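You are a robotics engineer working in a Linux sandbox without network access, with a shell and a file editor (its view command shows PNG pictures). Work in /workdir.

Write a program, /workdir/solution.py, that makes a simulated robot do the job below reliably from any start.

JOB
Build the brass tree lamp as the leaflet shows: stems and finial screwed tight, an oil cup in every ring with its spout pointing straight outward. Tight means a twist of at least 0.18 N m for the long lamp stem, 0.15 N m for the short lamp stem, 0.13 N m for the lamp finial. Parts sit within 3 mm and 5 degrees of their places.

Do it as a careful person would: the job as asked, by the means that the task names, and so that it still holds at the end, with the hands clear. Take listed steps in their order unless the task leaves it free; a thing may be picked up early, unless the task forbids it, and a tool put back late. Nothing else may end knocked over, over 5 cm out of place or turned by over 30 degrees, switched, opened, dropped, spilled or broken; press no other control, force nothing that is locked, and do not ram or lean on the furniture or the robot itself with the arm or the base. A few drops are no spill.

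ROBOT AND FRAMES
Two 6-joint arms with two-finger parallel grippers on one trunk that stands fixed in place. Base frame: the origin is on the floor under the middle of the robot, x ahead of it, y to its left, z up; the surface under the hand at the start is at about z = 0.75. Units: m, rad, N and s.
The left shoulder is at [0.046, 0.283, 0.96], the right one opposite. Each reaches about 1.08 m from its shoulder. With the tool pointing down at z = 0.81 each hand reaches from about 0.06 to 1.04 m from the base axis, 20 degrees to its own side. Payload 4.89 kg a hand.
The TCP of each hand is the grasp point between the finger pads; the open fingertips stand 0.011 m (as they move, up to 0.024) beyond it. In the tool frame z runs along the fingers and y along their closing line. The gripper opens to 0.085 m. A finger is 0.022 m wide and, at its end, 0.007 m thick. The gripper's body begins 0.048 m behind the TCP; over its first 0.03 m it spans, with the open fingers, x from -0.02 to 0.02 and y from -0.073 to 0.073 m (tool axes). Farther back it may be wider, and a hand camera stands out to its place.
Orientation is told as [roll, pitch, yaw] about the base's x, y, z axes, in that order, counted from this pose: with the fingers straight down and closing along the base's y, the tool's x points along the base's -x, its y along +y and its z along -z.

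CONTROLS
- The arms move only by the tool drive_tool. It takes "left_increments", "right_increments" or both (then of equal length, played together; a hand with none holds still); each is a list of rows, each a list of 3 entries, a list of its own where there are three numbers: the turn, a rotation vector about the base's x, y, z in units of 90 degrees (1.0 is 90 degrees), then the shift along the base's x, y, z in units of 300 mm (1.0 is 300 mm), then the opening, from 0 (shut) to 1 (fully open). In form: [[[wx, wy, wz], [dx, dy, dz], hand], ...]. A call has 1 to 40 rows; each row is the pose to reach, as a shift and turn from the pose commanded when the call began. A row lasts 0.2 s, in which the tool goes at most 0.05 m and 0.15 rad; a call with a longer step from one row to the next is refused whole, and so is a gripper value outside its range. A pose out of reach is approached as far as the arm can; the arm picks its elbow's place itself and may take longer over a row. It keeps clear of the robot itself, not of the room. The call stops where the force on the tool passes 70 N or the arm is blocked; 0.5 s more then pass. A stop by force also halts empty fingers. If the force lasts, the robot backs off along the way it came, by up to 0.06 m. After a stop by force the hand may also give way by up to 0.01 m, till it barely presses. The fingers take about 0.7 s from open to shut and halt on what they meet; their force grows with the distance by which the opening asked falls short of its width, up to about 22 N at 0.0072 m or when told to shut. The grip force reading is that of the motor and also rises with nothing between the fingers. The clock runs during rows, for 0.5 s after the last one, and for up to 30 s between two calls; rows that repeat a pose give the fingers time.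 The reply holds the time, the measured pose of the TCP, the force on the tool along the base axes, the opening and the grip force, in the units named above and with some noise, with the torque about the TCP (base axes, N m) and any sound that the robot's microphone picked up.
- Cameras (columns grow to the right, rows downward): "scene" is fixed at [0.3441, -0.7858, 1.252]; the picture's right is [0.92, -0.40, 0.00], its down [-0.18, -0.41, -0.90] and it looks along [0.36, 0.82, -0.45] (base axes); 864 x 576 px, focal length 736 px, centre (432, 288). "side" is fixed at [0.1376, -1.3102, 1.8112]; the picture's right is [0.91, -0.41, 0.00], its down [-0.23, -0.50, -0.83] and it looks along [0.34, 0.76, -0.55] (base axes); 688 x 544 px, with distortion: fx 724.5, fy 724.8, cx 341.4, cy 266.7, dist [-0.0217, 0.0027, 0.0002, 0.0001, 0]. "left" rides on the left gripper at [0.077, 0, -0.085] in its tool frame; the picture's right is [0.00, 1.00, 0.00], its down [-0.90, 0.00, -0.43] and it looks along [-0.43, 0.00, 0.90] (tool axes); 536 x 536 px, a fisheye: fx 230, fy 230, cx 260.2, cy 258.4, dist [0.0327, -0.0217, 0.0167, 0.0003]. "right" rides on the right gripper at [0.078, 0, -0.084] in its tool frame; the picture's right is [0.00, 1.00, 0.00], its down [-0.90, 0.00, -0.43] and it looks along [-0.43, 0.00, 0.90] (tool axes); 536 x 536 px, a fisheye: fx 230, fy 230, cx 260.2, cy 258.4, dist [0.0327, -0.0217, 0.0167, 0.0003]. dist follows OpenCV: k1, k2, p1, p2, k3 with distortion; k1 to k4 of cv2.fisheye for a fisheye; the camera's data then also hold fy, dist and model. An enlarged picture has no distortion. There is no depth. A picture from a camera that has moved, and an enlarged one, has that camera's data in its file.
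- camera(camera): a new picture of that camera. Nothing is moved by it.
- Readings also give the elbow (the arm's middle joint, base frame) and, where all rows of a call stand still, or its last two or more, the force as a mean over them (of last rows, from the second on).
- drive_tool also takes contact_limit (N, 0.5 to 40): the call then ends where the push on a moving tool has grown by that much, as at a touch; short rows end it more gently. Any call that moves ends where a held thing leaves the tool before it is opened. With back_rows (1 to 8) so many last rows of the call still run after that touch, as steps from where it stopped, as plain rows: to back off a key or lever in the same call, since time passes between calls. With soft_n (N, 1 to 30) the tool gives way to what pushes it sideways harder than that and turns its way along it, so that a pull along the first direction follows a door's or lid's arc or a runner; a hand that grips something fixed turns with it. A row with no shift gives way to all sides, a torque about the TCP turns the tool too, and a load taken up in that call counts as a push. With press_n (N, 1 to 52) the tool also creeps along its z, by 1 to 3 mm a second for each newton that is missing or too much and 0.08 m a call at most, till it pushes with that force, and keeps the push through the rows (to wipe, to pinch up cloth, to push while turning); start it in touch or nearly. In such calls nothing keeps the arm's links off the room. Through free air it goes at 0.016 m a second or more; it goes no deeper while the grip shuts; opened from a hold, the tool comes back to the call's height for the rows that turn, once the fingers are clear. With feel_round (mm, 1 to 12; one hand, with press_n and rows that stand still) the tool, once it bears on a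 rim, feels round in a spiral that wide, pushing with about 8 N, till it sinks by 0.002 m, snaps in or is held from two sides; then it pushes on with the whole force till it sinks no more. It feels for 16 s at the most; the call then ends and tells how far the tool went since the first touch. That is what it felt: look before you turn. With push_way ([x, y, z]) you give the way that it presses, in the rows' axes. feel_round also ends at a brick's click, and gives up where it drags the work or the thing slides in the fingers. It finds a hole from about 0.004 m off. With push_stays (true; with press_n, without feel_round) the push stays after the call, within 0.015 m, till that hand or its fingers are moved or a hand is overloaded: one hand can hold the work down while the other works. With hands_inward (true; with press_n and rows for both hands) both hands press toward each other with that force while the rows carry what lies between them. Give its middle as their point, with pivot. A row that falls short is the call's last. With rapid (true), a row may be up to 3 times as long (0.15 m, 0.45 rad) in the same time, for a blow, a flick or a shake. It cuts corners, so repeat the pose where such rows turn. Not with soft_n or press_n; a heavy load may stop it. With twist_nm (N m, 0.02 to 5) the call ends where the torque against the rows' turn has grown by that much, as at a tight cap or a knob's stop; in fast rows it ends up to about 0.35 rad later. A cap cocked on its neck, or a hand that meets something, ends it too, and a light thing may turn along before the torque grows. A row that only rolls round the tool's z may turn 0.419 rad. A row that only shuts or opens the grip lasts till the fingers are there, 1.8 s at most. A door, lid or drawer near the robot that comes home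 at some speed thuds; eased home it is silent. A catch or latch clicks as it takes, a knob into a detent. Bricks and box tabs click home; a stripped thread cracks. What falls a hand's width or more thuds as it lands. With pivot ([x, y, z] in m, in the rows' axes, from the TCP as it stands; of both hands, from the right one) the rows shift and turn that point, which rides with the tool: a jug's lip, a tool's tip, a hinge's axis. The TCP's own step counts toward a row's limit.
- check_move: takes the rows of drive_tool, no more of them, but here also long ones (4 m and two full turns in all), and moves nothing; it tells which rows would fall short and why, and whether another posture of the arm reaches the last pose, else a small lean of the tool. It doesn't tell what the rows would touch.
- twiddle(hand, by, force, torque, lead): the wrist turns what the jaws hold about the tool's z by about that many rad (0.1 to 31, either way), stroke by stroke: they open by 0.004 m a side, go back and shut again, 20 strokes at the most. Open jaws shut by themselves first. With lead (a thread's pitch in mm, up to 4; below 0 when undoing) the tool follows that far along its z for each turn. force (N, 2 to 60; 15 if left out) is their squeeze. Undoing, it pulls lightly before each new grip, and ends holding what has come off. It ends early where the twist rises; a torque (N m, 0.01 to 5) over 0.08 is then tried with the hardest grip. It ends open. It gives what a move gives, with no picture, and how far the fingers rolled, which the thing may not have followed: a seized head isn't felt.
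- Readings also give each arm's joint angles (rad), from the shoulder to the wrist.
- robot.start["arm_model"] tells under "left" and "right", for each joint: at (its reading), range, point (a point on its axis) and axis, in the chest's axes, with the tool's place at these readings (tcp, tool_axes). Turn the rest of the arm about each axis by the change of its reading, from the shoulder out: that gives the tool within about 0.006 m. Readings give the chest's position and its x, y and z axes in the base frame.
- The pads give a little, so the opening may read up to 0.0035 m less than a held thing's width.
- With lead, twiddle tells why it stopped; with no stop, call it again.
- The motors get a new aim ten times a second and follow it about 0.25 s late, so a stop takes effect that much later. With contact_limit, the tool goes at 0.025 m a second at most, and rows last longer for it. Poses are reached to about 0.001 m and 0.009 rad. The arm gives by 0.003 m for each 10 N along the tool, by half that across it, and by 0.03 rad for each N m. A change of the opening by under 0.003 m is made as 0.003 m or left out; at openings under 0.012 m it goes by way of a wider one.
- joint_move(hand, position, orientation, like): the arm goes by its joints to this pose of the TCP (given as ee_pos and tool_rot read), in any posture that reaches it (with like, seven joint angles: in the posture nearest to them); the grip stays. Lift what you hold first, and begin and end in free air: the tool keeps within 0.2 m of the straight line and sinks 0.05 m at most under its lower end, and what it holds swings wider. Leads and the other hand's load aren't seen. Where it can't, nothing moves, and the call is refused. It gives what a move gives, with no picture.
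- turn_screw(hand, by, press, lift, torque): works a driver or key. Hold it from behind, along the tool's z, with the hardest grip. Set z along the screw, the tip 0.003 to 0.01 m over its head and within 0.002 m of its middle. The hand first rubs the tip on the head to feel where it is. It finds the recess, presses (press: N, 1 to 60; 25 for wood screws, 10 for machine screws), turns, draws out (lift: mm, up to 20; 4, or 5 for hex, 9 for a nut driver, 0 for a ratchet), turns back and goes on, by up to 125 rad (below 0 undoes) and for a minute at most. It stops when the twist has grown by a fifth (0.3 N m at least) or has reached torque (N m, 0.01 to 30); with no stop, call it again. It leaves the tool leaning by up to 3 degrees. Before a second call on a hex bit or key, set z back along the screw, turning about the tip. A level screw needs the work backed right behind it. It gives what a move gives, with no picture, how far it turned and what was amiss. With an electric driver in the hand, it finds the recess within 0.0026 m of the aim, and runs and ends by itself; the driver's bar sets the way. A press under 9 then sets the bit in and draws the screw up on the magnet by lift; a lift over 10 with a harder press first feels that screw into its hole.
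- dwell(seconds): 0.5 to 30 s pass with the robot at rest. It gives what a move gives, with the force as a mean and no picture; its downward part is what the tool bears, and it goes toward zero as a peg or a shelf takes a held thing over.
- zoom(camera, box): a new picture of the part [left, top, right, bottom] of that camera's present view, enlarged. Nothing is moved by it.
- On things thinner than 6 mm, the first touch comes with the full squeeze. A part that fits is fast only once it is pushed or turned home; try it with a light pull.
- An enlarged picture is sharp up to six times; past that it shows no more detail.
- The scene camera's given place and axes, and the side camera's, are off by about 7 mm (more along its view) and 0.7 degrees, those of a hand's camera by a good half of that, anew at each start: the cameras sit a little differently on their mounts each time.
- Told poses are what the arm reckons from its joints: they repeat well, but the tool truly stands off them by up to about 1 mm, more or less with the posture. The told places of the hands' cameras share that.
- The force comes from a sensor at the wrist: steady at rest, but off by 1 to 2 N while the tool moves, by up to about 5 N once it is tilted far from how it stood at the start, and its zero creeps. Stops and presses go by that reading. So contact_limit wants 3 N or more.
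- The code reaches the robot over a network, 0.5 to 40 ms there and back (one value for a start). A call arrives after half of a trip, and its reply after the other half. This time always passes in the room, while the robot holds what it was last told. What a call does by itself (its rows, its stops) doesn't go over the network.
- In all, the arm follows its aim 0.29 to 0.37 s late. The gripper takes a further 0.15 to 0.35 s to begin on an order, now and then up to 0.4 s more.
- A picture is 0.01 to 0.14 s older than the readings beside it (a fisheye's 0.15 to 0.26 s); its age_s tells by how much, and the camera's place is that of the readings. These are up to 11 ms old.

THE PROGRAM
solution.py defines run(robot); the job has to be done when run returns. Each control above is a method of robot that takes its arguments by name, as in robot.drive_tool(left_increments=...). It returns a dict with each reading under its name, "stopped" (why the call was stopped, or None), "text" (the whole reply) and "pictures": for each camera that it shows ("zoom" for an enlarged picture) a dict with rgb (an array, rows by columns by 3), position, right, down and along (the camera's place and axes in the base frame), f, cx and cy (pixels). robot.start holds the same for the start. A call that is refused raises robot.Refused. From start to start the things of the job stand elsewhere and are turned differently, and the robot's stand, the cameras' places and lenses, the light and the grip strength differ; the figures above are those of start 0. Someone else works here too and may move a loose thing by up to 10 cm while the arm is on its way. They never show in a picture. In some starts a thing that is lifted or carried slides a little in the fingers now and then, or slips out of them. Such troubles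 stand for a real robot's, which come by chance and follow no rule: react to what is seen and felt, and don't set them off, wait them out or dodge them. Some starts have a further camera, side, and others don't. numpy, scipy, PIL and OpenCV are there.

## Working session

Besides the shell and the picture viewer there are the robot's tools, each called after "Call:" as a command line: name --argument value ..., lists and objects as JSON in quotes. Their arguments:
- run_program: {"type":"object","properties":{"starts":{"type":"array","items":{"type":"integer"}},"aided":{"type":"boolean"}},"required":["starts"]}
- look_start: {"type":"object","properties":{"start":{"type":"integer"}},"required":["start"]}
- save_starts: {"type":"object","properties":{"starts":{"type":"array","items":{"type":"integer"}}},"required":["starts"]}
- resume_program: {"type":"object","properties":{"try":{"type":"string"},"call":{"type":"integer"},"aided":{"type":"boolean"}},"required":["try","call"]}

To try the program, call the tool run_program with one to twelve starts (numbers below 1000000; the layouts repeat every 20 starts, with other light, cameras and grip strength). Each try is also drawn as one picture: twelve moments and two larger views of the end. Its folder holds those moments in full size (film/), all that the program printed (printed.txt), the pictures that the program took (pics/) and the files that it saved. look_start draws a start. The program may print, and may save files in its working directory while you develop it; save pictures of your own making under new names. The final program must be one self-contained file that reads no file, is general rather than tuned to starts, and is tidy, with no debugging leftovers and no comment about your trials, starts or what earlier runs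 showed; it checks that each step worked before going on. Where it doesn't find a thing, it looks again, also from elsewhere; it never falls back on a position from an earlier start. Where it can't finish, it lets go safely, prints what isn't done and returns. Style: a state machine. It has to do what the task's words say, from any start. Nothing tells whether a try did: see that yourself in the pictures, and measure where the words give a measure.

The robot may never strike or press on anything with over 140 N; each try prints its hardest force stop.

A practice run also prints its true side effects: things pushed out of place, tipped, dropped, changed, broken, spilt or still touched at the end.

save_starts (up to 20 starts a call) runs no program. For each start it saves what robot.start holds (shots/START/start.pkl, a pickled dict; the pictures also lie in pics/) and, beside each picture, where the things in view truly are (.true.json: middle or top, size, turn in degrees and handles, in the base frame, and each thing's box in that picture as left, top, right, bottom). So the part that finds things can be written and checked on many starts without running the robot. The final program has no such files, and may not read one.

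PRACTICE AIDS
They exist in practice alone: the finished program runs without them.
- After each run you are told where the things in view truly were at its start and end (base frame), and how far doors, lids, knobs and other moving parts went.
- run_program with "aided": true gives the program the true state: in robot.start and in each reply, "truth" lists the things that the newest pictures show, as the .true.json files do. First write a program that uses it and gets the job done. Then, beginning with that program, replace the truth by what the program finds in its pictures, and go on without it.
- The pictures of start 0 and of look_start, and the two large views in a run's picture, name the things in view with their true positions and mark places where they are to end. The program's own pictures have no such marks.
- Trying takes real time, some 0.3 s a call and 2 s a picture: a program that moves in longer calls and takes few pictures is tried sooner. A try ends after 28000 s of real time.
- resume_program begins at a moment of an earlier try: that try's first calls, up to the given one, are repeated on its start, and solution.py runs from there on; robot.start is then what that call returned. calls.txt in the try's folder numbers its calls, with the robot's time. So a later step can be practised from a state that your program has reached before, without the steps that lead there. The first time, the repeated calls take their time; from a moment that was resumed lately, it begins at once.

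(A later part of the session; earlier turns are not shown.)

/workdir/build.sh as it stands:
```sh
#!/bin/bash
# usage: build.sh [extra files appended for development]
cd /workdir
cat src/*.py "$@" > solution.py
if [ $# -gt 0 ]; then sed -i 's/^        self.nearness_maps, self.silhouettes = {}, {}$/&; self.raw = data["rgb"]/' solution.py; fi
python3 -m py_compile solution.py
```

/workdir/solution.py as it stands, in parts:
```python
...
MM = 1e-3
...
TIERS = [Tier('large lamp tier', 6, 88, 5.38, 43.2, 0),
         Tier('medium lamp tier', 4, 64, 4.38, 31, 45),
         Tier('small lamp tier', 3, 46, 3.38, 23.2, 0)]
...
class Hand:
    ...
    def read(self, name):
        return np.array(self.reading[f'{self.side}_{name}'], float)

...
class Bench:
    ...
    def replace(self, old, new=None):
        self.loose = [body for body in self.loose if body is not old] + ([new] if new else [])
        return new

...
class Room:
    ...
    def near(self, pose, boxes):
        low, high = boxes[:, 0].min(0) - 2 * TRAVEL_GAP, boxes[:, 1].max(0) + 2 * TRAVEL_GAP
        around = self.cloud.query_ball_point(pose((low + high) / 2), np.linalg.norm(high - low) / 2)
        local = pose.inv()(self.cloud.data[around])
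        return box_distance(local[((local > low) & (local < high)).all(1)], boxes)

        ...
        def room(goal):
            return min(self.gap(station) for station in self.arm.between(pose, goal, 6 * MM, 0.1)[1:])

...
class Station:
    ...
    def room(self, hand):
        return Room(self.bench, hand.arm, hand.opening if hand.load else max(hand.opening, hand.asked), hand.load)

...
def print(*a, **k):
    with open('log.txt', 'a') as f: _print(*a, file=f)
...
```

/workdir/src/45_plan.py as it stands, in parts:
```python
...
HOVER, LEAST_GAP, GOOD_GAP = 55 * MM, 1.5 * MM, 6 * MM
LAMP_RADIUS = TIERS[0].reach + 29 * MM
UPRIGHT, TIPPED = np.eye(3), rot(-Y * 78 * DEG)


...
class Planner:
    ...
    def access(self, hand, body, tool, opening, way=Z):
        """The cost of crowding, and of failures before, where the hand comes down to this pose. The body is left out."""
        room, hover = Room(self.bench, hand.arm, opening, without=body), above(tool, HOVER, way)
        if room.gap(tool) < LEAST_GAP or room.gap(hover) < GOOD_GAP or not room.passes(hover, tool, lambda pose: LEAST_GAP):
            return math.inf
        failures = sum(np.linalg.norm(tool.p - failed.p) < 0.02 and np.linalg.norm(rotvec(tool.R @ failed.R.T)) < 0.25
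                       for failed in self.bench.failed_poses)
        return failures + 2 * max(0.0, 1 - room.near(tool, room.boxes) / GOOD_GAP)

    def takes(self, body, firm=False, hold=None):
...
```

```bash
cd /workdir && cat src/00_head.py src/30_hand.py
```

```text
"""Builds the brass tree lamp in the leaflet's order.

The parts are found by fitting their known shapes to the hand cameras' pictures.
run() steps through a state machine; each state checks its own result.
"""
import collections
import contextlib
import copy
import functools
import itertools
import math

import cv2
import numpy as np
from scipy.optimize import least_squares
from scipy.spatial import cKDTree
from scipy.spatial.transform import Rotation

MM = 1e-3
DEG = math.pi / 180
X, Y, Z = np.eye(3)


class Trouble(Exception):
    """A step didn't work; the state machine decides how to go on."""


# ---------------------------------------------------------------- geometry

def rot(vector):
    return Rotation.from_rotvec(vector).as_matrix()


def rotvec(matrix):
    return Rotation.from_matrix(matrix).as_rotvec()


def unit(v):
    return v / (np.linalg.norm(v, axis=-1, keepdims=True) + 1e-15)


def wrap(angle, period=2 * math.pi):
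    return (angle + period / 2) % period - period / 2


def heading(angle):
    return np.array([math.cos(angle), math.sin(angle), 0.0])


def bearing(v):
    return math.atan2(v[1], v[0])


def angle_between(a, b):
    return math.atan2(np.linalg.norm(np.cross(a, b)), a @ b)


def swing(a, b):
    """The smallest rotation that takes the direction a to b."""
    return rot(unit(np.cross(a, b)) * angle_between(a, b))


class Pose:
    """A rigid placement: rotation R and position p."""

    def __init__(self, R=np.eye(3), p=(0, 0, 0)):
        self.R, self.p = np.array(R, float), np.array(p, float)

    def __matmul__(self, other):
        return Pose(self.R @ other.R, self.R @ other.p + self.p)

    def __call__(self, points):
        return np.asarray(points) @ self.R.T + self.p

    def inv(self):
        return Pose(self.R.T, -self.R.T @ self.p)

    def shifted(self, step):
        return Pose(self.R, self.p + step)

    def turned(self, vector, about=None):
        about = self.p if about is None else about
        turn = rot(vector)
        return Pose(turn @ self.R, about + turn @ (self.p - about))

    @property
    def axis(self):
        return self.R[:, 2]

    @property
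    def yaw(self):
        return bearing(self.R[:, 0])

    @property
    def tilt(self):
        return angle_between(self.axis, Z)


def upright(p, yaw=0.0):
    return Pose(rot(Z * yaw), p)


# ---------------------------------------------------------------- arms and hands

DOWN = np.diag([-1.0, 1.0, -1.0])
FULL_OPENING, PAD_WIDTH = 85.3 * MM, 22 * MM
TOLD_MOUNT = Pose(np.array([[0, 1, 0], [-0.90286, 0, -0.42993], [-0.42993, 0, 0.90286]]).T, (0.0769, 0, -0.0843))


def fingertip(opening):
    """How far the pads reach beyond the TCP."""
    return np.interp(opening / MM, [0, 30, 41, 51, 70, 85], [24, 23.7, 22.4, 21, 16.5, 11]) * MM


def gripper_boxes(opening):
    """The gripper as boxes in the tool frame: (box, low or high corner, axis)."""
    half, tip = opening / 2 / MM, fingertip(opening) / MM
    side = [[(-11, half, tip - 17), (11, half + 7, tip)],
            [(-11, half, tip - 43), (11, half + 11.5, tip - 14)],
            [(-19, half, tip - 61), (19, min(half + 38, 73), tip - 43)],
            [(-20, 0, -100), (20, 73, min(tip - 61, -48))]]
    other = [[(x0, -y1, z0), (x1, -y0, z1)] for (x0, y0, z0), (x1, y1, z1) in side]
    rest = [[(-38, -38, -200), (38, 38, -88)], [(30, -15, -122), (98, 15, -76)], [(-55, -22, -122), (-30, 22, -78)]]
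    return np.array(side + other + rest, float) * MM


def box_loft(low, high):
    (x0, y0, z0), (x1, y1, z1) = low / MM, high / MM
    return prism([(x0, y0), (x1, y0), (x1, y1), (x0, y1)], z0, z1)


def box_corners(boxes):
    return np.stack([boxes[:, [i, j, k], [0, 1, 2]] for i in (0, 1) for j in (0, 1) for k in (0, 1)], 1).reshape(-1, 3)


def box_distance(points, boxes):
    if not len(points):
        return 1.0
    outside = np.maximum(boxes[:, None, 0] - points, points - boxes[:, None, 1])
    return math.sqrt((np.maximum(outside, 0) ** 2).sum(2).min())


def segment_distance(points, a, b):
    share = np.clip((points - a) @ (b - a) / ((b - a) @ (b - a)), 0, 1)
    return np.linalg.norm(points - a - share[:, None] * (b - a), axis=1).min(initial=1.0)


class Arm:
    """Elbow-up kinematics of one arm, measured from the robot's own description of it."""

    def __init__(self, start, side):
        model = start['arm_model'][side]
        points = np.array(model['point']) + start['chest position']
        across = np.array(model['axis'][1])
        flat = points - np.outer(points @ across, across)
        self.base = points[0]
        self.upper_arm, self.forearm = np.linalg.norm(flat[3] - flat[1]), np.linalg.norm(flat[4] - flat[3])
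        self.offset, self.wrist = (points[6] - points[0]) @ across, np.linalg.norm(flat[6, :2] - flat[4, :2])
        self.tool = np.linalg.norm(points[5] - start['chest position'] - model['tcp'] + self.wrist * unit(
            np.cross(across, Z)))
        self.roll_limit = model['range'][6][1] - 0.06

    def wrist_frame(self, p, axis):
        """The wrist's place, the direction across the arm's plane, and the axis of the last joint but one."""
        wrist = p - self.tool * axis
        out = (wrist - self.base)[:2]
        forward = bearing(out) - math.asin(np.clip(self.offset / np.linalg.norm(out), -1, 1))
        across = heading(forward + math.pi / 2)
        return wrist, across, unit(np.cross(axis, across))

    def roll(self, pose):
        """The angle of the last joint."""
        ahead = self.wrist_frame(pose.p, pose.axis)[2]
        return math.atan2(np.cross(ahead, pose.R[:, 0]) @ pose.axis, -ahead @ pose.R[:, 0])

    def posed(self, p, axis, roll):
        x = rot(-axis * roll) @ -self.wrist_frame(p, axis)[2]
        return Pose(np.column_stack([x, np.cross(axis, x), axis]), p)

    def slack(self, pose):
        """How much farther the arm could stretch; negative where the pose can't be had."""
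        wrist, across, ahead = self.wrist_frame(pose.p, pose.axis)
        span = np.linalg.norm(wrist - self.wrist * ahead - self.offset * across - self.base)
        if abs(self.roll(pose)) > self.roll_limit or abs(pose.axis @ across) > 0.9 or span < 0.3:
            return -1.0
        return self.upper_arm + self.forearm - 0.006 - span

    def links(self, pose):
        """The wrist and forearm as capsules: two ends and a radius each."""
        wrist, across, ahead = self.wrist_frame(pose.p, pose.axis)
        knuckle = wrist - self.wrist * ahead
        line = knuckle - self.offset * across - self.base
        span = min(np.linalg.norm(line), self.upper_arm + self.forearm)
        bend = math.acos(min(1.0, (self.upper_arm ** 2 + span ** 2 - self.forearm ** 2) / (2 * self.upper_arm * span)))
        elbow = self.base + self.upper_arm * (rot(-across * bend) @ unit(line))
        return [(wrist + 0.09 * pose.axis, wrist - 0.03 * pose.axis, 0.046), (wrist, knuckle - 0.03 * ahead, 0.046),
                (knuckle, self.base + line, 0.048), (self.base + line, elbow, 0.05)]

    def between(self, a, b, step, turn):
        """Poses from a (left out) to b, the last joint turning the way that its range allows."""
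        roll_a, roll_b = self.roll(a), self.roll(b)
        lean = rotvec(swing(a.axis, b.axis))
        spin = abs(roll_b - roll_a) + np.linalg.norm(lean) + abs(wrap(bearing(b.p - self.base) - bearing(a.p - self.base)))
        count = int(max(np.linalg.norm(b.p - a.p) / step, spin / turn)) + 1
        return [self.posed(a.p + s * (b.p - a.p), rot(s * lean) @ a.axis, roll_a + s * (roll_b - roll_a))
                for s in np.arange(1, count + 1) / count]


class Hand:
    """One arm with its gripper and camera. Poses are in the frame in which the cameras place things."""

    def __init__(self, robot, side):
        self.robot, self.side, self.arm = robot, side, Arm(robot.start, side)
        self.reading, self.lens = robot.start, robot.start['pictures'][side]
        self.white = white_level(self.lens['rgb'])
        self.mount, self.offset, self.bias = TOLD_MOUNT, np.zeros(3), np.zeros(3)
        self.asked = FULL_OPENING
        self.load = None
        self.tool_of(self.lens)

    def read(self, name):
        return np.array(self.reading[f'{self.side}_{name}'], float)

    @property
    def pose(self):
        R = Rotation.from_euler('xyz', self.read('tool_rot')).as_matrix() @ DOWN
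        return Pose(R, self.read('ee_pos') + self.bias + self.offset)

    @property
    def opening(self):
        return float(self.read('opening'))

    @property
    def held(self):
        """The load where it is now; load itself is told in the tool's frame."""
        return self.load.at(self.pose @ self.load.pose)

    @property
    def gripping(self):
        return self.asked == 0 and self.opening > 4 * MM

    def tool_of(self, data):
        axes = Rotation.from_matrix(np.column_stack([data['right'], data['down'], data['along']])).as_matrix()
        tool = Pose(axes, data['position']) @ TOLD_MOUNT.inv()
        self.bias = tool.p - self.read('ee_pos')
        return tool.shifted(self.offset)

    def call(self, control, /, **arguments):
        try:
            self.reading = getattr(self.robot, control)(**arguments)
        except self.robot.Refused as refusal:
            raise Trouble(f'{control} was refused: {refusal}')
        return self.reading['stopped']

    def follow(self, poses, **options):
        """Drives through the poses, one a row. Returns why it ended early, or None."""
        poses, grip = list(poses), self.asked / FULL_OPENING
        while poses:
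            here, rows = self.pose, []
            while poses and len(rows) < 40 and np.linalg.norm(turn := rotvec(poses[0].R @ here.R.T)) < 2.9:
                last = poses.pop(0)
                rows.append([(turn / (math.pi / 2)).tolist(), ((last.p - here.p) / 0.3).tolist(), grip])
            if stopped := self.call('drive_tool', **{f'{self.side}_increments': rows}, **options):
                return stopped
            if np.linalg.norm(self.pose.p - last.p) > 6 * MM and 'press_n' not in options:
                return 'the arm fell short'
        return None

    def leg(self, a, b, step, turn=0.12):
        """Rows along the straight way from a to b, easing in at the start and out at the end."""
        poses = [a, *self.arm.between(a, b, step / 10, turn / 10)]
        way = np.cumsum([max(np.linalg.norm(q.p - p.p) / step, np.linalg.norm(rotvec(q.R @ p.R.T)) / turn)
                         for p, q in itertools.pairwise(poses)])
        marks = [0.0]
        while marks[-1] < way[-1]:
            marks.append(marks[-1] + min(1.0, 0.3 * len(marks), max(0.2, (way[-1] - marks[-1]) / 2)))
        return [poses[1 + i] for i in np.searchsorted(way[:-1], marks[1:])]

    def move(self, *goals, step=0.04, **options):
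        rows = [pose for a, b in itertools.pairwise([self.pose, *goals]) for pose in self.leg(a, b, step)]
        if stopped := self.follow(rows + [goals[-1]] * 2, **options):
            raise Trouble(f'the {self.side} hand was stopped: {stopped}')

    def settle(self, goal, **options):
        """Goes to a goal nearby and takes out what is left of the error."""
        for _ in range(3):
            self.move(goal, step=0.015, **options)
            if np.linalg.norm(self.pose.p - goal.p) < 0.25 * MM:
                break

    def feel_to(self, *legs, limit=4.0):
        """Goes along the legs, each a goal and a row's length, unless it touches something. Returns whether it did."""
        poses = [self.pose]
        for goal, step in legs:
            poses += self.arm.between(poses[-1], goal, step, 0.03)
        return bool(self.follow(poses[1:] + poses[-1:], contact_limit=limit))

    def set_opening(self, opening):
        self.asked = min(opening, FULL_OPENING)
        self.follow([self.pose] * 4)

    def wait(self, seconds=0.5):
        self.call('dwell', seconds=seconds)

    def picture(self, centre, radius):
        """An enlarged picture of a ball of this radius round the centre."""
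        sight = (self.pose @ self.mount).inv()(centre)
        aim = np.arctan2(sight[:2], sight[2]).clip(-0.8, 0.8)
        spread = np.arcsin(np.clip(radius / np.hypot(sight[:2], sight[2]), 0.05, 0.9))
        left, top, right, bottom = np.tan(np.clip([aim - spread, aim + spread], -0.92, 0.92)).ravel()
        corners = np.array([(left, top), (right, top), (right, bottom), (left, bottom)])
        angle = np.arctan(np.linalg.norm(corners, axis=1, keepdims=True))
        bent = angle * np.polyval([*self.lens['dist'][::-1], 1], angle ** 2)
        u, v = np.sort(self.lens['f'] * bent * unit(corners) + (self.lens['cx'], self.lens['cy']), axis=0).T
        box = np.array([u[1], v[1], u[2], v[2]]).clip(0, self.lens['rgb'].shape[0] - 1)
        data = self.robot.zoom(camera=self.side, box=box.round().astype(int).tolist())['pictures']['zoom']
        tool, self.white = self.tool_of(data), np.maximum(self.white, white_level(data['rgb']))
        fingers = Shape([box_loft(*box) for box in gripper_boxes(self.opening)[:8]], spacing=1.0)
        return Picture(data, tool, self.mount, self.white, [Body(fingers, tool)])

    def eye_on(self, point, distance, side, slant, lean=0.0):
        """The tool pose that puts the camera on this side of the point, slanted so far from overhead."""
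        R = rot(Z * (side + math.pi)) @ rot(-Y * lean) @ DOWN
        eye = point + distance * (math.sin(slant) * heading(side) + math.cos(slant) * Z)
        return Pose(R, eye - R @ self.mount.p)
```

```bash
cd /workdir && python - <<'E'
p='src/45_plan.py'
s=open(p).read()
s=s.replace('''        return failures + 2 * max(0.0, 1 - room.near(tool, room.boxes) / GOOD_GAP)
''','''        return failures + 2 * max(0.0, 1 - room.near(tool, room.boxes) / GOOD_GAP) if failures < MOST_FAILURES else math.inf
''')
s=s.replace('''LAMP_RADIUS = TIERS[0].reach + 29 * MM
''','''LAMP_RADIUS = TIERS[0].reach + 29 * MM
MOST_FAILURES = 4
''')
open(p,'w').write(s)
E
./build.sh exp/devrun.py; python -m py_compile solution.py && cat exp/sm.sh && cat exp/resume.txt 2>/dev/null; cat exp/devrun.py
```

```text
#!/bin/bash
# summary of the runs with this number
for d in /workdir/runs/$1_start*; do echo "== $(basename $d) $(grep -E '^\[' $d/log.txt | tail -1)"
grep -E "^[a-zA-Z]|SOUND|DROP|stray: seeds [1-9]" $d/log.txt | sed 's/; the commanded pose is now the measured one//; s/stopped in row . (.* hand): //' | cut -c1-${2:-190}
awk '/\] tighten$/{printf " |"} $1=="step:"{printf " %s", $3; g=$7} /twiddle.*.by.: 0.3,/{printf " TW"} END{print " gf", g}' $d/log.txt; done
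/workdir/runs/030_start3118/snap/0435_tighten.pkl


# ---- development wrapper
import pickle, os, io, time, json, traceback
_G = globals()
LEAFLET_WITH_STAND = LEAFLET
_NAMED = {id(v): k for k, v in list(_G.items()) if isinstance(v, (type, Shape)) and not k.startswith('_') and getattr(v, '__module__', None) == __name__}
_SH = {s.name: s for s in PARTS}
class _P(pickle.Pickler):
    def persistent_id(s, o):
        if isinstance(o, _Spy): return ('robot', 0)
        if isinstance(o, Shape) and getattr(o, 'name', None) in _SH: return ('shape', o.name)
        if id(o) in _NAMED and _G[_NAMED[id(o)]] is o: return ('g', _NAMED[id(o)])
    def reducer_override(s, o):
        if isinstance(o, Body): return Body, (o.shape, o.pose)
        if isinstance(o, Hand):
            d = dict(o.__dict__); d['reading'] = {k: v for k, v in o.reading.items() if k not in ('pictures', 'truth', 'text')}
            d['lens'] = dict(o.lens, rgb=np.zeros((o.lens['rgb'].shape[0], 1, 3), np.uint8))
            return object.__new__, (Hand,), d
        if isinstance(o, Picture):
            return _picture, (dict(rgb=o.raw, f=o.f, cx=o.centre[0] + .5, cy=o.centre[1] + .5), o.tool, o.tool.inv() @ o.camera, o.white_, o.opening_)
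        if o is _picture: return NotImplemented
        return NotImplemented
def _picture(data, tool, mount, white, opening):
    P = Picture(data, tool, mount, white, [Body(Shape([box_loft(*b) for b in gripper_boxes(opening)[:8]], spacing=1.0), tool)])
    P.white_, P.opening_ = white, opening
    return P
_NAMED[id(_picture)] = '_picture'
_new = Grip.__new__
Grip.__new__ = lambda cls, *a: _new(cls, *([None] * (5 - len(a))), *a)
class _U(pickle.Unpickler):
    robot = None
    def persistent_load(s, p):
        return s.robot if p[0] == 'robot' else _SH[p[1]] if p[0] == 'shape' else _G[p[1]]
def _dump(o, f):
    with open(f, 'wb') as h: _P(h).dump(o)
def _load(f, robot=None):
    u = _U(open(f, 'rb')); u.robot = robot
    return u.load()
class _Spy:
    def __init__(s, robot):
        s.robot, s.start, s.Refused, s.n, s.t, s.last = robot, robot.start, robot.Refused, 0, 0, robot.start
    def __getattr__(s, name):
        def call(**kw):
            s.n += 1
            r = s.last = getattr(s.robot, name)(**kw)
            s.t = r.get('t', s.t)
            extra = [l for l in r.get('text', '').splitlines() if 'sound' in l.lower() or 'heard' in l.lower()]
            if extra: print(f'    #{s.n} SOUND', extra)
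            if name == 'drive_tool':
                side = 'left' if 'left_increments' in kw else 'right'
                opts = {k: v for k, v in kw.items() if 'increments' not in k}
                if r['stopped'] or _VERBOSE:
                    print(f'    #{s.n} {side[0]} {len(kw[side + "_increments"])} rows {opts} -> {str(r["stopped"]).split("; the commanded")[0].replace("the force on the tool changed by as much as was asked", "touch")} F{np.round(r[side + "_contact_force"], 1)} T{np.round(r[side + "_torque"], 2)} op {r[side + "_opening"] * 1e3:.1f}')
            elif name not in ('zoom', 'dwell'):
                print(f'    #{s.n} {name} {kw} -> {r["stopped"]} |', ' '.join(l for l in r['text'].splitlines() if not l.startswith(('left_', 'right_', 'chest', 't:'))))
            return r
        return call
_VERBOSE = False
_print = print
def print(*a, **k):
    with open('log.txt', 'a') as f: _print(*a, file=f)
_pics = []
class _Lite:
    def __init__(s, r): s.r = r
    def __reduce__(s): return s.r
_old_picture = Hand.picture
def _new_picture(self, *a):
    P = _old_picture(self, *a); P.white_, P.opening_ = self.white, self.opening
    _pics.append(_Lite((_picture, (dict(rgb=P.raw, f=P.f, cx=P.centre[0] + .5, cy=P.centre[1] + .5), P.tool, P.tool.inv() @ P.camera, P.white_, P.opening_))))
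    return P
Hand.picture = _new_picture
_STATES = [k for k, v in vars(Job).items() if callable(v) and k not in ('__init__', 'run', 'goal', 'tool_at', 'hover', 'let_go', 'centre_on_spindle') and v.__code__.co_argcount == 1]
def _wrap(name, fn):
    def state(self):
        spy = self.hands[0].robot
        _dump((self, name, spy.n), f'snap/{spy.n:04d}_{name}.pkl')
        m = self.move
        print(f'[{spy.n} t={spy.t:.0f} cpu={time.process_time():.0f}] {name}' + (f' {m.hand.side[0]} {m.body.shape.name} {m.body.middle.round(3)} -> {describe(m.step) if m.step else m.goal.p.round(3)} tilt {m.body.pose.tilt / DEG:.0f}->{m.goal.tilt / DEG:.0f} lean {angle_between((m.body.pose @ m.grip.tool).axis, -Z) / DEG:.0f} w {m.grip.width / MM:.0f}{" DRAG" * m.dragged}' if name == 'approach' else ''), flush=True)
        n = spy.n; _pics.clear()
        try: return fn(self)
        finally:
            if _pics: _dump(list(_pics), f'snap/{n:04d}_{name}.pics')
    state.__name__ = name
    return state
for _k in _STATES: setattr(Job, _k, _wrap(_k, getattr(Job, _k)))
_fh = fit_held
def fit_held(picture, held, others):
    r = _fh(picture, held, others); T = picture.tool; pinch = Z * held.shape.hold.height
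    print('    held: shift', (T.R.T @ (r.pose(pinch) - held.pose(pinch)) / MM).round(2), 'turn', (T.R.T @ rotvec(r.pose.R @ held.pose.R.T) / DEG).round(1), 'agr %.2f->%.2f like %.2f' % (agreement([picture], held, others), agreement([picture], r, others), likeness([picture], r, others)))
    return r
_lf = Lamp.fitted
def _fitted(self, pictures, others):
    r = _lf(self, pictures, others)
    fr = [b for s, b in r.items() if s.shape is not CUP]
    print('    lamp: shift', ((r.foot.pose.p - self.foot.pose.p) / MM).round(2), 'yaws', np.round([b.pose.yaw / DEG for b in fr if b.shape in TIERS], 1), 'agr', np.round([agreement(pictures, b, [o for o in r.values() if o is not b] + others) for b in fr], 2))
    return r
Lamp.fitted = _fitted
_fr = fit_resting
def fit_resting(pictures, body, others, reach=3 * MM):
    r = _fr(pictures, body, others, reach)
    if reach > 5 * MM: print('    close: shift', ((r.middle - body.middle) / MM).round(2), 'turn %.1f agr %.2f like %.2f' % (rotvec(r.pose.R @ body.pose.R.T)[2] / DEG, agreement(pictures, r, others), likeness(pictures, r, others)))
    return r
_fs = fit_seated
def fit_seated(pictures, body, others):
    r = _fs(pictures, body, others)
    print('    seated', body.shape.name, 'off', ((r.pose.p - body.pose.p) / MM).round(2), 'tilt %.1f turn %.1f agr %.2f' % (r.pose.tilt / DEG, wrap(r.pose.yaw - body.pose.yaw) / DEG, agreement(pictures, r, others)))
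    return r
_ft = Hand.feel_to
def _feel(self, *legs, **k):
    r = _ft(self, *legs, **k)
    print('      felt', r, 'off goal', ((self.pose.p - legs[-1][0].p) / MM).round(2))
    return r
Hand.feel_to = _feel
np.set_printoptions(precision=3, suppress=True, linewidth=200)
def run(robot):
    os.makedirs('snap', exist_ok=True)
    spy = _Spy(robot)
    if robot.start['t'] > 1:
        job, name, spy.n = _load(open('/workdir/exp/resume.txt').read().strip(), spy)
        for h in job.hands: h.reading = robot.start
        fresh = Job.__new__(Job); _si = Station.__init__; Station.__init__ = lambda *a: None; Job.__init__(fresh, None); Station.__init__ = _si
        for o, f in ((job, fresh), (job.bench, Bench())):
            for k, v in vars(f).items(): vars(o).setdefault(k, v)
    else:
        job, name = Job(spy), 'look_round'
    if os.path.exists('/workdir/exp/hook.py'): exec(open('/workdir/exp/hook.py').read(), dict(_G, job=job, spy=spy, _G=_G))
    job.run(getattr(job, name))
    if not vars(job).keys() & set(_STATES + ['run']): _dump((job, 'end', spy.n), 'snap/end.pkl')
_sf = Stray.find
def _find(self, shapes):
    t = time.process_time(); r = _sf(self, shapes)
    print('    stray: seeds', len(self.seeds), 'views', len(self.pictures), r and (r.shape.name, r.middle.round(3), 'tilt %.0f agr %.2f like %.2f' % (r.pose.tilt / DEG, agreement(self.pictures, r, self.known), likeness(self.pictures, r, self.known))), '%.0fs' % (time.process_time() - t))
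    return r
Stray.find = _find
_pf = Plan.find
def _pfind(self, wanted, least):
    r = _pf(self, wanted, least)
    if len(r) < 8: print('    plan:', [(b.shape.name, b.middle.round(3).tolist(), round(b.pose.tilt / DEG)) for b in r])
    return r
Plan.find = _pfind
_hw = Hand.wait
def _wait(self, *a):
    _hw(self, *a); print('      wait: Tz %.3f op %.1f yaw %.3f' % (self.read('torque')[2], self.opening / MM, self.pose.yaw))
Hand.wait = _wait
def _judge(spy):
    T = {}
    for cam in ('scene', 'left', 'right'):
        for t in spy.robot.camera(camera=cam).get('truth') or []:
            T[(t['name'], tuple(t['centre']))] = t
    tiers = {t['name']: t for t in T.values() if 'tier' in t['name']}
    if not tiers: return
    out = []
    for c in (t for t in T.values() if 'cup' in t['name']):
        best = None
        for sh in TIERS:
            if sh.name in tiers:
                t = tiers[sh.name]; y0 = t['yaw'] + {6: 30, 4: 45, 3: _SMALL}[sh.arms]
                foot = next(x for x in T.values() if 'foot' in x['name'])
                for k in range(sh.arms):
                    a = y0 * DEG + k * sh.period
                    d = np.array(c['centre']) - np.array([*foot['centre'][:2], t['centre'][2] + 0.008]) - sh.reach * heading(a) - 0.0043 * heading(c["yaw"] * DEG)
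                    if best is None or np.linalg.norm(d) < best[0]: best = np.linalg.norm(d), wrap(c['yaw'] * DEG - a) / DEG, c['tilt'], sh.arms
        out.append(best)
    print('JUDGE', [(t['name'][:6], t['yaw'], t['tilt'], t['centre'][2]) for t in T.values() if 'cup' not in t['name']])
    print('JUDGE cups', len(out), ' '.join('%d:%.0f/%.0f/%.0f' % (n, d / MM, y, t) for d, y, t, n in sorted(out, key=lambda o: -o[3])))
_SMALL = 90
_run = run
def run(robot):
    _run(robot)
    _judge(_Spy(robot))
_hf = Hand.follow
def _follow(self, poses, **k):
    poses = list(poses); r = _hf(self, poses, **k)
    if len(poses) == 1 and not k: print('      step: Tz %.2f op %.1f gf %.0f' % (self.read('torque')[2], self.opening / MM, self.read('gripper_force')))
    return r
Hand.follow = _follow
```

Call:
run_program --starts '[6013,6033,6047,6069,6092,6116,6135,6157]'

```text
start 6013: the program ran to its end; ended at 1856 s after 538 calls; force stops 0; side effects: none; picture: runs/038_start6013/film.png
truly, at the start (base frame, m): lamp foot middle [0.72, 0.035, 0.81], turned -165.0 degrees; oil cup middle [0.575, -0.109, 0.772], turned -90.0 degrees; oil cup middle [0.575, -0.184, 0.772], turned -90.0 degrees; oil cup middle [0.575, -0.259, 0.772], turned -90.0 degrees; large lamp tier middle [0.65, 0.355, 0.767], turned 0.0 degrees; oil cup middle [0.649, -0.109, 0.772], turned -90.0 degrees; oil cup middle [0.649, -0.184, 0.772], turned -90.0 degrees; medium lamp tier middle [0.81, 0.215, 0.767], turned -70.0 degrees; oil cup middle [0.575, -0.334, 0.772], turned -90.0 degrees; oil cup middle [0.649, -0.259, 0.772], turned -90.0 degrees; oil cup middle [0.649, -0.334, 0.772], turned -90.0 degrees; oil cup middle [0.723, -0.109, 0.772], turned -90.0 degrees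; small lamp tier middle [0.841, 0.398, 0.767], turned -75.0 degrees; oil cup middle [0.723, -0.184, 0.772], turned -90.0 degrees; oil cup middle [0.723, -0.259, 0.772], turned -90.0 degrees; oil cup middle [0.723, -0.334, 0.772], turned -90.0 degrees
truly, at the end (base frame, m): lamp foot middle [0.72, 0.035, 0.81], turned -165.0 degrees; oil cup middle [0.674, 0.116, 0.85], turned 119.0 degrees; oil cup middle [0.766, -0.045, 0.85], turned -61.0 degrees; oil cup middle [0.671, -0.013, 0.936], turned -135.0 degrees; large lamp tier middle [0.72, 0.035, 0.842], turned -30.0 degrees; oil cup middle [0.767, 0.114, 0.85], turned 60.0 degrees; oil cup middle [0.674, -0.044, 0.85], turned -121.0 degrees; medium lamp tier middle [0.719, 0.035, 0.928], turned -90.0 degrees; oil cup middle [0.696, -0.008, 1.004], turned -120.0 degrees; oil cup middle [0.671, 0.083, 0.936], turned 135.0 degrees; oil cup middle [0.77, 0.036, 1.004], turned 0.0 degrees; oil cup middle [0.813, 0.035, 0.85], turned 0.0 degrees; small lamp tier middle [0.732, 0.036, 0.996], turned -90.0 degrees; oil cup middle [0.628, 0.035, 0.85], turned 179.0 degrees; oil cup middle [0.767, 0.083, 0.936], turned 45.0 degrees; oil cup middle [0.768, -0.014, 0.936], turned -45.0 degrees

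start 6033: the program ran to its end; ended at 1813 s after 558 calls; force stops 0; side effects: none; picture: runs/038_start6033/film.png
truly, at the start (base frame, m): lamp foot middle [0.72, 0.035, 0.81], turned -165.0 degrees; oil cup middle [0.575, -0.109, 0.772], turned -90.0 degrees; oil cup middle [0.575, -0.184, 0.772], turned -90.0 degrees; oil cup middle [0.575, -0.259, 0.772], turned -90.0 degrees; large lamp tier middle [0.65, 0.355, 0.767], turned 0.0 degrees; oil cup middle [0.649, -0.109, 0.772], turned -90.0 degrees; oil cup middle [0.649, -0.184, 0.772], turned -90.0 degrees; medium lamp tier middle [0.81, 0.215, 0.767], turned -70.0 degrees; oil cup middle [0.575, -0.334, 0.772], turned -90.0 degrees; oil cup middle [0.649, -0.259, 0.772], turned -90.0 degrees; oil cup middle [0.649, -0.334, 0.772], turned -90.0 degrees; oil cup middle [0.723, -0.109, 0.772], turned -90.0 degrees; small lamp tier middle [0.841, 0.398, 0.767], turned -75.0 degrees; oil cup middle [0.723, -0.184, 0.772], turned -90.0 degrees; oil cup middle [0.723, -0.259, 0.772], turned -90.0 degrees; oil cup middle [0.723, -0.334, 0.772], turned -90.0 degrees
truly, at the end (base frame, m): lamp foot middle [0.72, 0.035, 0.81], turned -165.0 degrees; oil cup middle [0.673, 0.115, 0.85], turned 120.0 degrees; oil cup middle [0.765, -0.044, 0.85], turned -60.0 degrees; oil cup middle [0.672, -0.013, 0.936], turned -135.0 degrees; large lamp tier middle [0.72, 0.035, 0.842], turned -30.0 degrees; oil cup middle [0.766, 0.114, 0.85], turned 60.0 degrees; oil cup middle [0.674, -0.045, 0.85], turned -120.0 degrees; medium lamp tier middle [0.72, 0.036, 0.928], turned -90.0 degrees; oil cup middle [0.695, -0.009, 1.004], turned -121.0 degrees; oil cup middle [0.672, 0.084, 0.936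], turned 135.0 degrees; oil cup middle [0.771, 0.035, 1.004], turned 0.0 degrees; oil cup middle [0.811, 0.035, 0.85], turned 0.0 degrees; small lamp tier middle [0.732, 0.035, 0.996], turned -90.0 degrees; oil cup middle [0.628, 0.035, 0.85], turned 180.0 degrees; oil cup middle [0.769, 0.083, 0.936], turned 45.0 degrees; oil cup middle [0.769, -0.013, 0.936], turned -45.0 degrees

start 6047: the program ran to its end; ended at 1849 s after 539 calls; force stops 0; side effects: none; picture: runs/038_start6047/film.png
truly, at the start (base frame, m): lamp foot middle [0.67, 0.0, 0.81], turned -90.0 degrees; oil cup middle [0.575, -0.159, 0.772], turned -90.0 degrees; oil cup middle [0.575, -0.234, 0.772], turned -90.0 degrees; oil cup middle [0.575, -0.309, 0.772], turned -90.0 degrees; large lamp tier middle [0.65, 0.305, 0.767], turned 0.0 degrees; oil cup middle [0.649, -0.159, 0.772], turned -90.0 degrees; oil cup middle [0.649, -0.234, 0.772], turned -90.0 degrees; medium lamp tier middle [0.81, 0.165, 0.767], turned -70.0 degrees; oil cup middle [0.575, -0.384, 0.772], turned -90.0 degrees; oil cup middle [0.649, -0.309, 0.772], turned -90.0 degrees; oil cup middle [0.649, -0.384, 0.772], turned -90.0 degrees; oil cup middle [0.723, -0.159, 0.772], turned -90.0 degrees; small lamp tier middle [0.841, 0.348, 0.767], turned -75.0 degrees; oil cup middle [0.723, -0.234, 0.772], turned -90.0 degrees; oil cup middle [0.723, -0.309, 0.772], turned -90.0 degrees; oil cup middle [0.723, -0.384, 0.772], turned -90.0 degrees
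truly, at the end (base frame, m): lamp foot middle [0.669, 0.0, 0.81], turned -90.0 degrees; oil cup middle [0.625, 0.081, 0.85], turned 119.0 degrees; oil cup middle [0.622, -0.079, 0.85], turned -121.0 degrees; oil cup middle [0.621, -0.047, 0.936], turned -136.0 degrees; large lamp tier middle [0.669, 0.001, 0.842], turned -31.0 degrees; oil cup middle [0.761, 0.0, 0.85], turned -1.0 degrees; oil cup middle [0.577, 0.003, 0.85], turned 179.0 degrees; medium lamp tier middle [0.669, 0.001, 0.928], turned -90.0 degrees; oil cup middle [0.645, 0.044, 1.004], turned 119.0 degrees; oil cup middle [0.715, -0.079, 0.85], turned -61.0 degrees; oil cup middle [0.718, -0.048, 0.936], turned -45.0 degrees; oil cup middle [0.716, 0.08, 0.85], turned 60.0 degrees; small lamp tier middle [0.682, 0.0, 0.996], turned -91.0 degrees; oil cup middle [0.718, 0.05, 0.936], turned 44.0 degrees; oil cup middle [0.622, 0.049, 0.936], turned 135.0 degrees; oil cup middle [0.721, -0.001, 1.004], turned -2.0 degrees

start 6069: the program ran to its end; ended at 1707 s after 513 calls; force stops 0; side effects: none; picture: runs/038_start6069/film.png
truly, at the start (base frame, m): lamp foot middle [0.69, 0.169, 0.81], turned -90.0 degrees; oil cup middle [0.625, -0.009, 0.772], turned -90.0 degrees; oil cup middle [0.625, -0.084, 0.772], turned -90.0 degrees; oil cup middle [0.625, -0.159, 0.772], turned -90.0 degrees; large lamp tier middle [0.7, 0.455, 0.767], turned 0.0 degrees; oil cup middle [0.699, -0.009, 0.772], turned -90.0 degrees; oil cup middle [0.699, -0.084, 0.772], turned -90.0 degrees; medium lamp tier middle [0.86, 0.315, 0.767], turned -70.0 degrees; oil cup middle [0.625, -0.234, 0.772], turned -90.0 degrees; oil cup middle [0.699, -0.159, 0.772], turned -90.0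 degrees; oil cup middle [0.699, -0.234, 0.772], turned -90.0 degrees; oil cup middle [0.773, -0.009, 0.772], turned -90.0 degrees; small lamp tier middle [0.891, 0.498, 0.767], turned -75.0 degrees; oil cup middle [0.773, -0.084, 0.772], turned -90.0 degrees; oil cup middle [0.773, -0.159, 0.772], turned -90.0 degrees; oil cup middle [0.773, -0.234, 0.772], turned -90.0 degrees
truly, at the end (base frame, m): lamp foot middle [0.69, 0.169, 0.81], turned -90.0 degrees; oil cup middle [0.737, 0.249, 0.85], turned 60.0 degrees; oil cup middle [0.645, 0.089, 0.85], turned -120.0 degrees; oil cup middle [0.643, 0.217, 0.936], turned 135.0 degrees; large lamp tier middle [0.691, 0.169, 0.842], turned -30.0 degrees; oil cup middle [0.783, 0.168, 0.85], turned 0.0 degrees; oil cup middle [0.598, 0.169, 0.85], turned 179.0 degrees; medium lamp tier middle [0.691, 0.169, 0.928], turned -90.0 degrees; oil cup middle [0.741, 0.167, 1.004], turned -2.0 degrees; oil cup middle [0.74, 0.216, 0.936], turned 45.0 degrees; oil cup middle [0.739, 0.12, 0.936], turned -46.0 degrees; oil cup middle [0.645, 0.249, 0.85], turned 120.0 degrees; small lamp tier middle [0.702, 0.168, 0.996], turned -92.0 degrees; oil cup middle [0.736, 0.09, 0.85], turned -61.0 degrees; oil cup middle [0.642, 0.121, 0.936], turned -135.0 degrees; oil cup middle [0.666, 0.213, 1.004], turned 118.0 degrees

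start 6092: the program ran to its end; ended at 1681 s after 500 calls; force stops 0; side effects: none; picture: runs/038_start6092/film.png
truly, at the start (base frame, m): lamp foot middle [0.67, 0.05, 0.81], turned -90.0 degrees; oil cup middle [0.575, -0.109, 0.772], turned -90.0 degrees; oil cup middle [0.575, -0.184, 0.772], turned -90.0 degrees; oil cup middle [0.575, -0.259, 0.772], turned -90.0 degrees; large lamp tier middle [0.65, 0.355, 0.767], turned 0.0 degrees; oil cup middle [0.649, -0.109, 0.772], turned -90.0 degrees; oil cup middle [0.649, -0.184, 0.772], turned -90.0 degrees; medium lamp tier middle [0.81, 0.215, 0.767], turned -70.0 degrees; oil cup middle [0.575, -0.334, 0.772], turned -90.0 degrees; oil cup middle [0.649, -0.259, 0.772], turned -90.0 degrees; oil cup middle [0.649, -0.334, 0.772], turned -90.0 degrees; oil cup middle [0.723, -0.109, 0.772], turned -90.0 degrees; small lamp tier middle [0.841, 0.398, 0.767], turned -75.0 degrees; oil cup middle [0.723, -0.184, 0.772], turned -90.0 degrees; oil cup middle [0.723, -0.259, 0.772], turned -90.0 degrees; oil cup middle [0.723, -0.334, 0.772], turned -90.0 degrees
truly, at the end (base frame, m): lamp foot middle [0.671, 0.05, 0.81], turned -90.0 degrees; oil cup middle [0.625, 0.129, 0.85], turned 120.0 degrees; oil cup middle [0.718, -0.029, 0.85], turned -60.0 degrees; oil cup middle [0.624, 0.0, 0.936], turned -133.0 degrees; large lamp tier middle [0.671, 0.05, 0.842], turned -30.0 degrees; oil cup middle [0.764, 0.05, 0.85], turned 0.0 degrees; oil cup middle [0.58, 0.049, 0.85], turned 180.0 degrees; medium lamp tier middle [0.671, 0.05, 0.928], turned -89.0 degrees; oil cup middle [0.646, 0.095, 1.004], turned 120.0 degrees; oil cup middle [0.718, 0.1, 0.936], turned 46.0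 degrees; oil cup middle [0.721, 0.003, 0.936], turned -43.0 degrees; oil cup middle [0.718, 0.13, 0.85], turned 60.0 degrees; small lamp tier middle [0.683, 0.05, 0.996], turned -90.0 degrees; oil cup middle [0.625, -0.03, 0.85], turned -120.0 degrees; oil cup middle [0.622, 0.096, 0.936], turned 137.0 degrees; oil cup middle [0.722, 0.05, 1.004], turned 0.0 degrees

start 6116: the program ran to its end; ended at 1926 s after 560 calls; force stops 0; side effects: none; picture: runs/038_start6116/film.png
truly, at the start (base frame, m): lamp foot middle [0.62, 0.1, 0.81], turned -90.0 degrees; oil cup middle [0.525, -0.059, 0.772], turned -90.0 degrees; oil cup middle [0.525, -0.134, 0.772], turned -90.0 degrees; oil cup middle [0.525, -0.209, 0.772], turned -90.0 degrees; large lamp tier middle [0.6, 0.405, 0.767], turned 0.0 degrees; oil cup middle [0.599, -0.059, 0.772], turned -90.0 degrees; oil cup middle [0.599, -0.134, 0.772], turned -90.0 degrees; medium lamp tier middle [0.76, 0.265, 0.767], turned -70.0 degrees; oil cup middle [0.525, -0.284, 0.772], turned -90.0 degrees; oil cup middle [0.599, -0.209, 0.772], turned -90.0 degrees; oil cup middle [0.599, -0.284, 0.772], turned -90.0 degrees; oil cup middle [0.673, -0.059, 0.772], turned -90.0 degrees; small lamp tier middle [0.791, 0.448, 0.767], turned -75.0 degrees; oil cup middle [0.673, -0.134, 0.772], turned -90.0 degrees; oil cup middle [0.673, -0.209, 0.772], turned -90.0 degrees; oil cup middle [0.673, -0.284, 0.772], turned -90.0 degrees
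truly, at the end (base frame, m): lamp foot middle [0.62, 0.1, 0.81], turned -90.0 degrees; oil cup middle [0.575, 0.18, 0.85], turned 120.0 degrees; oil cup middle [0.666, 0.021, 0.85], turned -60.0 degrees; oil cup middle [0.572, 0.052, 0.936], turned -135.0 degrees; large lamp tier middle [0.621, 0.1, 0.842], turned -30.0 degrees; oil cup middle [0.713, 0.1, 0.85], turned 0.0 degrees; oil cup middle [0.528, 0.101, 0.85], turned 180.0 degrees; medium lamp tier middle [0.621, 0.1, 0.928], turned -90.0 degrees; oil cup middle [0.595, 0.058, 1.004], turned -122.0 degrees; oil cup middle [0.669, 0.149, 0.936], turned 46.0 degrees; oil cup middle [0.669, 0.052, 0.936], turned -45.0 degrees; oil cup middle [0.668, 0.18, 0.85], turned 60.0 degrees; small lamp tier middle [0.632, 0.1, 0.996], turned -92.0 degrees; oil cup middle [0.575, 0.021, 0.85], turned -121.0 degrees; oil cup middle [0.573, 0.148, 0.936], turned 135.0 degrees; oil cup middle [0.671, 0.099, 1.004], turned -2.0 degrees

start 6135: the program ran to its end; ended at 1812 s after 524 calls; force stops 0; side effects: none; picture: runs/038_start6135/film.png
truly, at the start (base frame, m): lamp foot middle [0.67, 0.05, 0.81], turned -90.0 degrees; oil cup middle [0.575, -0.109, 0.772], turned -90.0 degrees; oil cup middle [0.575, -0.184, 0.772], turned -90.0 degrees; oil cup middle [0.575, -0.259, 0.772], turned -90.0 degrees; large lamp tier middle [0.65, 0.355, 0.767], turned 0.0 degrees; oil cup middle [0.649, -0.109, 0.772], turned -90.0 degrees; oil cup middle [0.649, -0.184, 0.772], turned -90.0 degrees; medium lamp tier middle [0.81, 0.215, 0.767], turned -70.0 degrees; oil cup middle [0.575, -0.334, 0.772], turned -90.0 degrees; oil cup middle [0.649, -0.259, 0.772], turned -90.0 degrees;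 oil cup middle [0.649, -0.334, 0.772], turned -90.0 degrees; oil cup middle [0.723, -0.109, 0.772], turned -90.0 degrees; small lamp tier middle [0.841, 0.398, 0.767], turned -75.0 degrees; oil cup middle [0.723, -0.184, 0.772], turned -90.0 degrees; oil cup middle [0.723, -0.259, 0.772], turned -90.0 degrees; oil cup middle [0.723, -0.334, 0.772], turned -90.0 degrees
truly, at the end (base frame, m): lamp foot middle [0.67, 0.051, 0.81], turned -90.0 degrees; oil cup middle [0.625, 0.13, 0.85], turned 120.0 degrees; oil cup middle [0.717, -0.029, 0.85], turned -60.0 degrees; oil cup middle [0.622, 0.003, 0.936], turned -136.0 degrees; large lamp tier middle [0.671, 0.05, 0.842], turned -30.0 degrees; oil cup middle [0.762, 0.05, 0.85], turned 0.0 degrees; oil cup middle [0.579, 0.051, 0.85], turned -180.0 degrees; medium lamp tier middle [0.671, 0.051, 0.928], turned -90.0 degrees; oil cup middle [0.645, 0.095, 1.004], turned 120.0 degrees; oil cup middle [0.719, 0.099, 0.936], turned 44.0 degrees; oil cup middle [0.718, 0.002, 0.936], turned -46.0 degrees; oil cup middle [0.717, 0.129, 0.85], turned 60.0 degrees; small lamp tier middle [0.682, 0.05, 0.996], turned -90.0 degrees; oil cup middle [0.625, -0.029, 0.85], turned -120.0 degrees; oil cup middle [0.623, 0.1, 0.936], turned 134.0 degrees; oil cup middle [0.721, 0.05, 1.004], turned 0.0 degrees

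start 6157: the program ran to its end; ended at 1844 s after 546 calls; force stops 0; side effects: none; picture: runs/038_start6157/film.png
truly, at the start (base frame, m): lamp foot middle [0.62, 0.0, 0.81], turned -90.0 degrees; oil cup middle [0.525, -0.159, 0.772], turned -90.0 degrees; oil cup middle [0.525, -0.234, 0.772], turned -90.0 degrees; oil cup middle [0.525, -0.309, 0.772], turned -90.0 degrees; large lamp tier middle [0.6, 0.305, 0.767], turned 0.0 degrees; oil cup middle [0.599, -0.159, 0.772], turned -90.0 degrees; oil cup middle [0.599, -0.234, 0.772], turned -90.0 degrees; medium lamp tier middle [0.76, 0.165, 0.767], turned -70.0 degrees; oil cup middle [0.525, -0.384, 0.772], turned -90.0 degrees; oil cup middle [0.599, -0.309, 0.772], turned -90.0 degrees; oil cup middle [0.599, -0.384, 0.772], turned -90.0 degrees; oil cup middle [0.673, -0.159, 0.772], turned -90.0 degrees; small lamp tier middle [0.791, 0.348, 0.767], turned -75.0 degrees; oil cup middle [0.673, -0.234, 0.772], turned -90.0 degrees; oil cup middle [0.673, -0.309, 0.772], turned -90.0 degrees; oil cup middle [0.673, -0.384, 0.772], turned -90.0 degrees
truly, at the end (base frame, m): lamp foot middle [0.62, 0.0, 0.81], turned -90.0 degrees; oil cup middle [0.575, 0.081, 0.85], turned 120.0 degrees; oil cup middle [0.666, -0.079, 0.85], turned -60.0 degrees; oil cup middle [0.571, -0.048, 0.936], turned -135.0 degrees; large lamp tier middle [0.62, 0.0, 0.842], turned -30.0 degrees; oil cup middle [0.712, 0.0, 0.85], turned 0.0 degrees; oil cup middle [0.529, 0.001, 0.85], turned -180.0 degrees; medium lamp tier middle [0.62, -0.001, 0.928], turned -91.0 degrees; oil cup middle [0.595, -0.043, 1.004], turned -121.0 degrees; oil cup middle [0.669, 0.047, 0.936], turned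 45.0 degrees; oil cup middle [0.668, -0.05, 0.936], turned -46.0 degrees; oil cup middle [0.666, 0.08, 0.85], turned 60.0 degrees; small lamp tier middle [0.632, 0.0, 0.996], turned -90.0 degrees; oil cup middle [0.575, -0.079, 0.85], turned -120.0 degrees; oil cup middle [0.573, 0.048, 0.936], turned 134.0 degrees; oil cup middle [0.595, 0.045, 1.004], turned 120.0 degrees
```

```bash
cd /workdir && exp/sm.sh 038
```

```text
== 038_start6013 [534 t=1821 cpu=295] finish
approach: the large lamp tier is not where it was
The lamp is built.
 | TW 0.36 | TW | TW gf 38
== 038_start6033 [554 t=1778 cpu=291] finish
approach: the oil cup is not where it was
The lamp is built.
 | TW 0.21 0.17 0.12 0.11 0.03 0.04 0.22 0.28 | TW 0.24 | TW 0.16 gf 26
== 038_start6047 [535 t=1814 cpu=273] finish
approach: the oil cup is not where it was
    #394 SOUND ['heard: thud']
carry: the right hand was stopped: the held thing left the tool
    stray: seeds 7 views 5 None 0s
    stray: seeds 297 views 4 ('lamp finial', array([ 0.652, -0.22 ,  0.772]), 'tilt 90 agr 0.70 like 0.93') 2s
The lamp is built.
 | TW | TW | TW gf 
== 038_start6069 [509 t=1672 cpu=237] finish
The lamp is built.
 | TW | TW | TW 0.05 0.05 0.08 0.08 0.11 0.13 0.17 0.19 0.17 0.21 gf 29
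== 038_start6092 [496 t=1646 cpu=220] finish
lift: the right hand was stopped: the held thing left the tool
The lamp is built.
 | TW | TW | TW gf 
== 038_start6116 [556 t=1891 cpu=278] finish
approach: the oil cup is not where it was
lift: the right hand was stopped: the held thing left the tool
    stray: seeds 317 views 4 ('oil cup', array([ 0.505, -0.295,  0.771]), 'tilt 56 agr 0.66 like 0.90') 3s
The lamp is built.
 | TW 0.30 | TW | TW gf 23
== 038_start6135 [520 t=1777 cpu=238] finish
lift: the left hand was stopped: the held thing left the tool
approach: the short lamp stem is not where it was
The lamp is built.
 | TW | TW | TW gf 
== 038_start6157 [542 t=1810 cpu=303] finish
lower: the part has left the fingers
    stray: seeds 161 views 5 ('small lamp tier', array([0.615, 0.009, 0.996]), 'tilt 0 agr 0.67 like 0.82') 15s
    stray: seeds 56 views 5 None 4s
lift: the right hand was stopped: the held thing left the tool
    stray: seeds 288 views 4 ('lamp finial', array([ 0.819, -0.327,  0.771]), 'tilt 90 agr 0.69 like 0.93') 2s
The lamp is built.
 | TW | TW | TW 0.18 gf 41
```

```bash
cd /workdir && ./build.sh && wc solution.py && python -m py_compile solution.py && (python -m pyflakes solution.py 2>/dev/null || echo no pyflakes) && grep -n "#" solution.py | grep -v -- "-----" ; grep -nE "open\(|pickle|truth|print\(" solution.py; python - <<'E'
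import ast,re
src=open('/workdir/solution.py').read()
t=ast.parse(src)
names=[n.name for n in ast.walk(t) if isinstance(n,(ast.FunctionDef,ast.ClassDef))]
for n in t.body:
    if isinstance(n,ast.Assign):
        names+= [x.id for tg in n.targets for x in ast.walk(tg) if isinstance(x,ast.Name)]
for n in sorted(set(names)):
    if len(re.findall(r'\b'+n+r'\b',src))<2: print('unused',n)
print(max(len(l) for l in src.splitlines()))
E
```

```text
  2201  13270 111105 solution.py
no pyflakes
313:    SLOPE_STEP = np.float32(1 / 64)  # slopes are kept as short integers, to save memory
1854:                print(f'{state.__name__}: {trouble}')
2195:        print('Not done: ' + '; '.join(undone) + '.' if undone else 'The lamp is built.')
unused __call__
unused __matmul__
137
```

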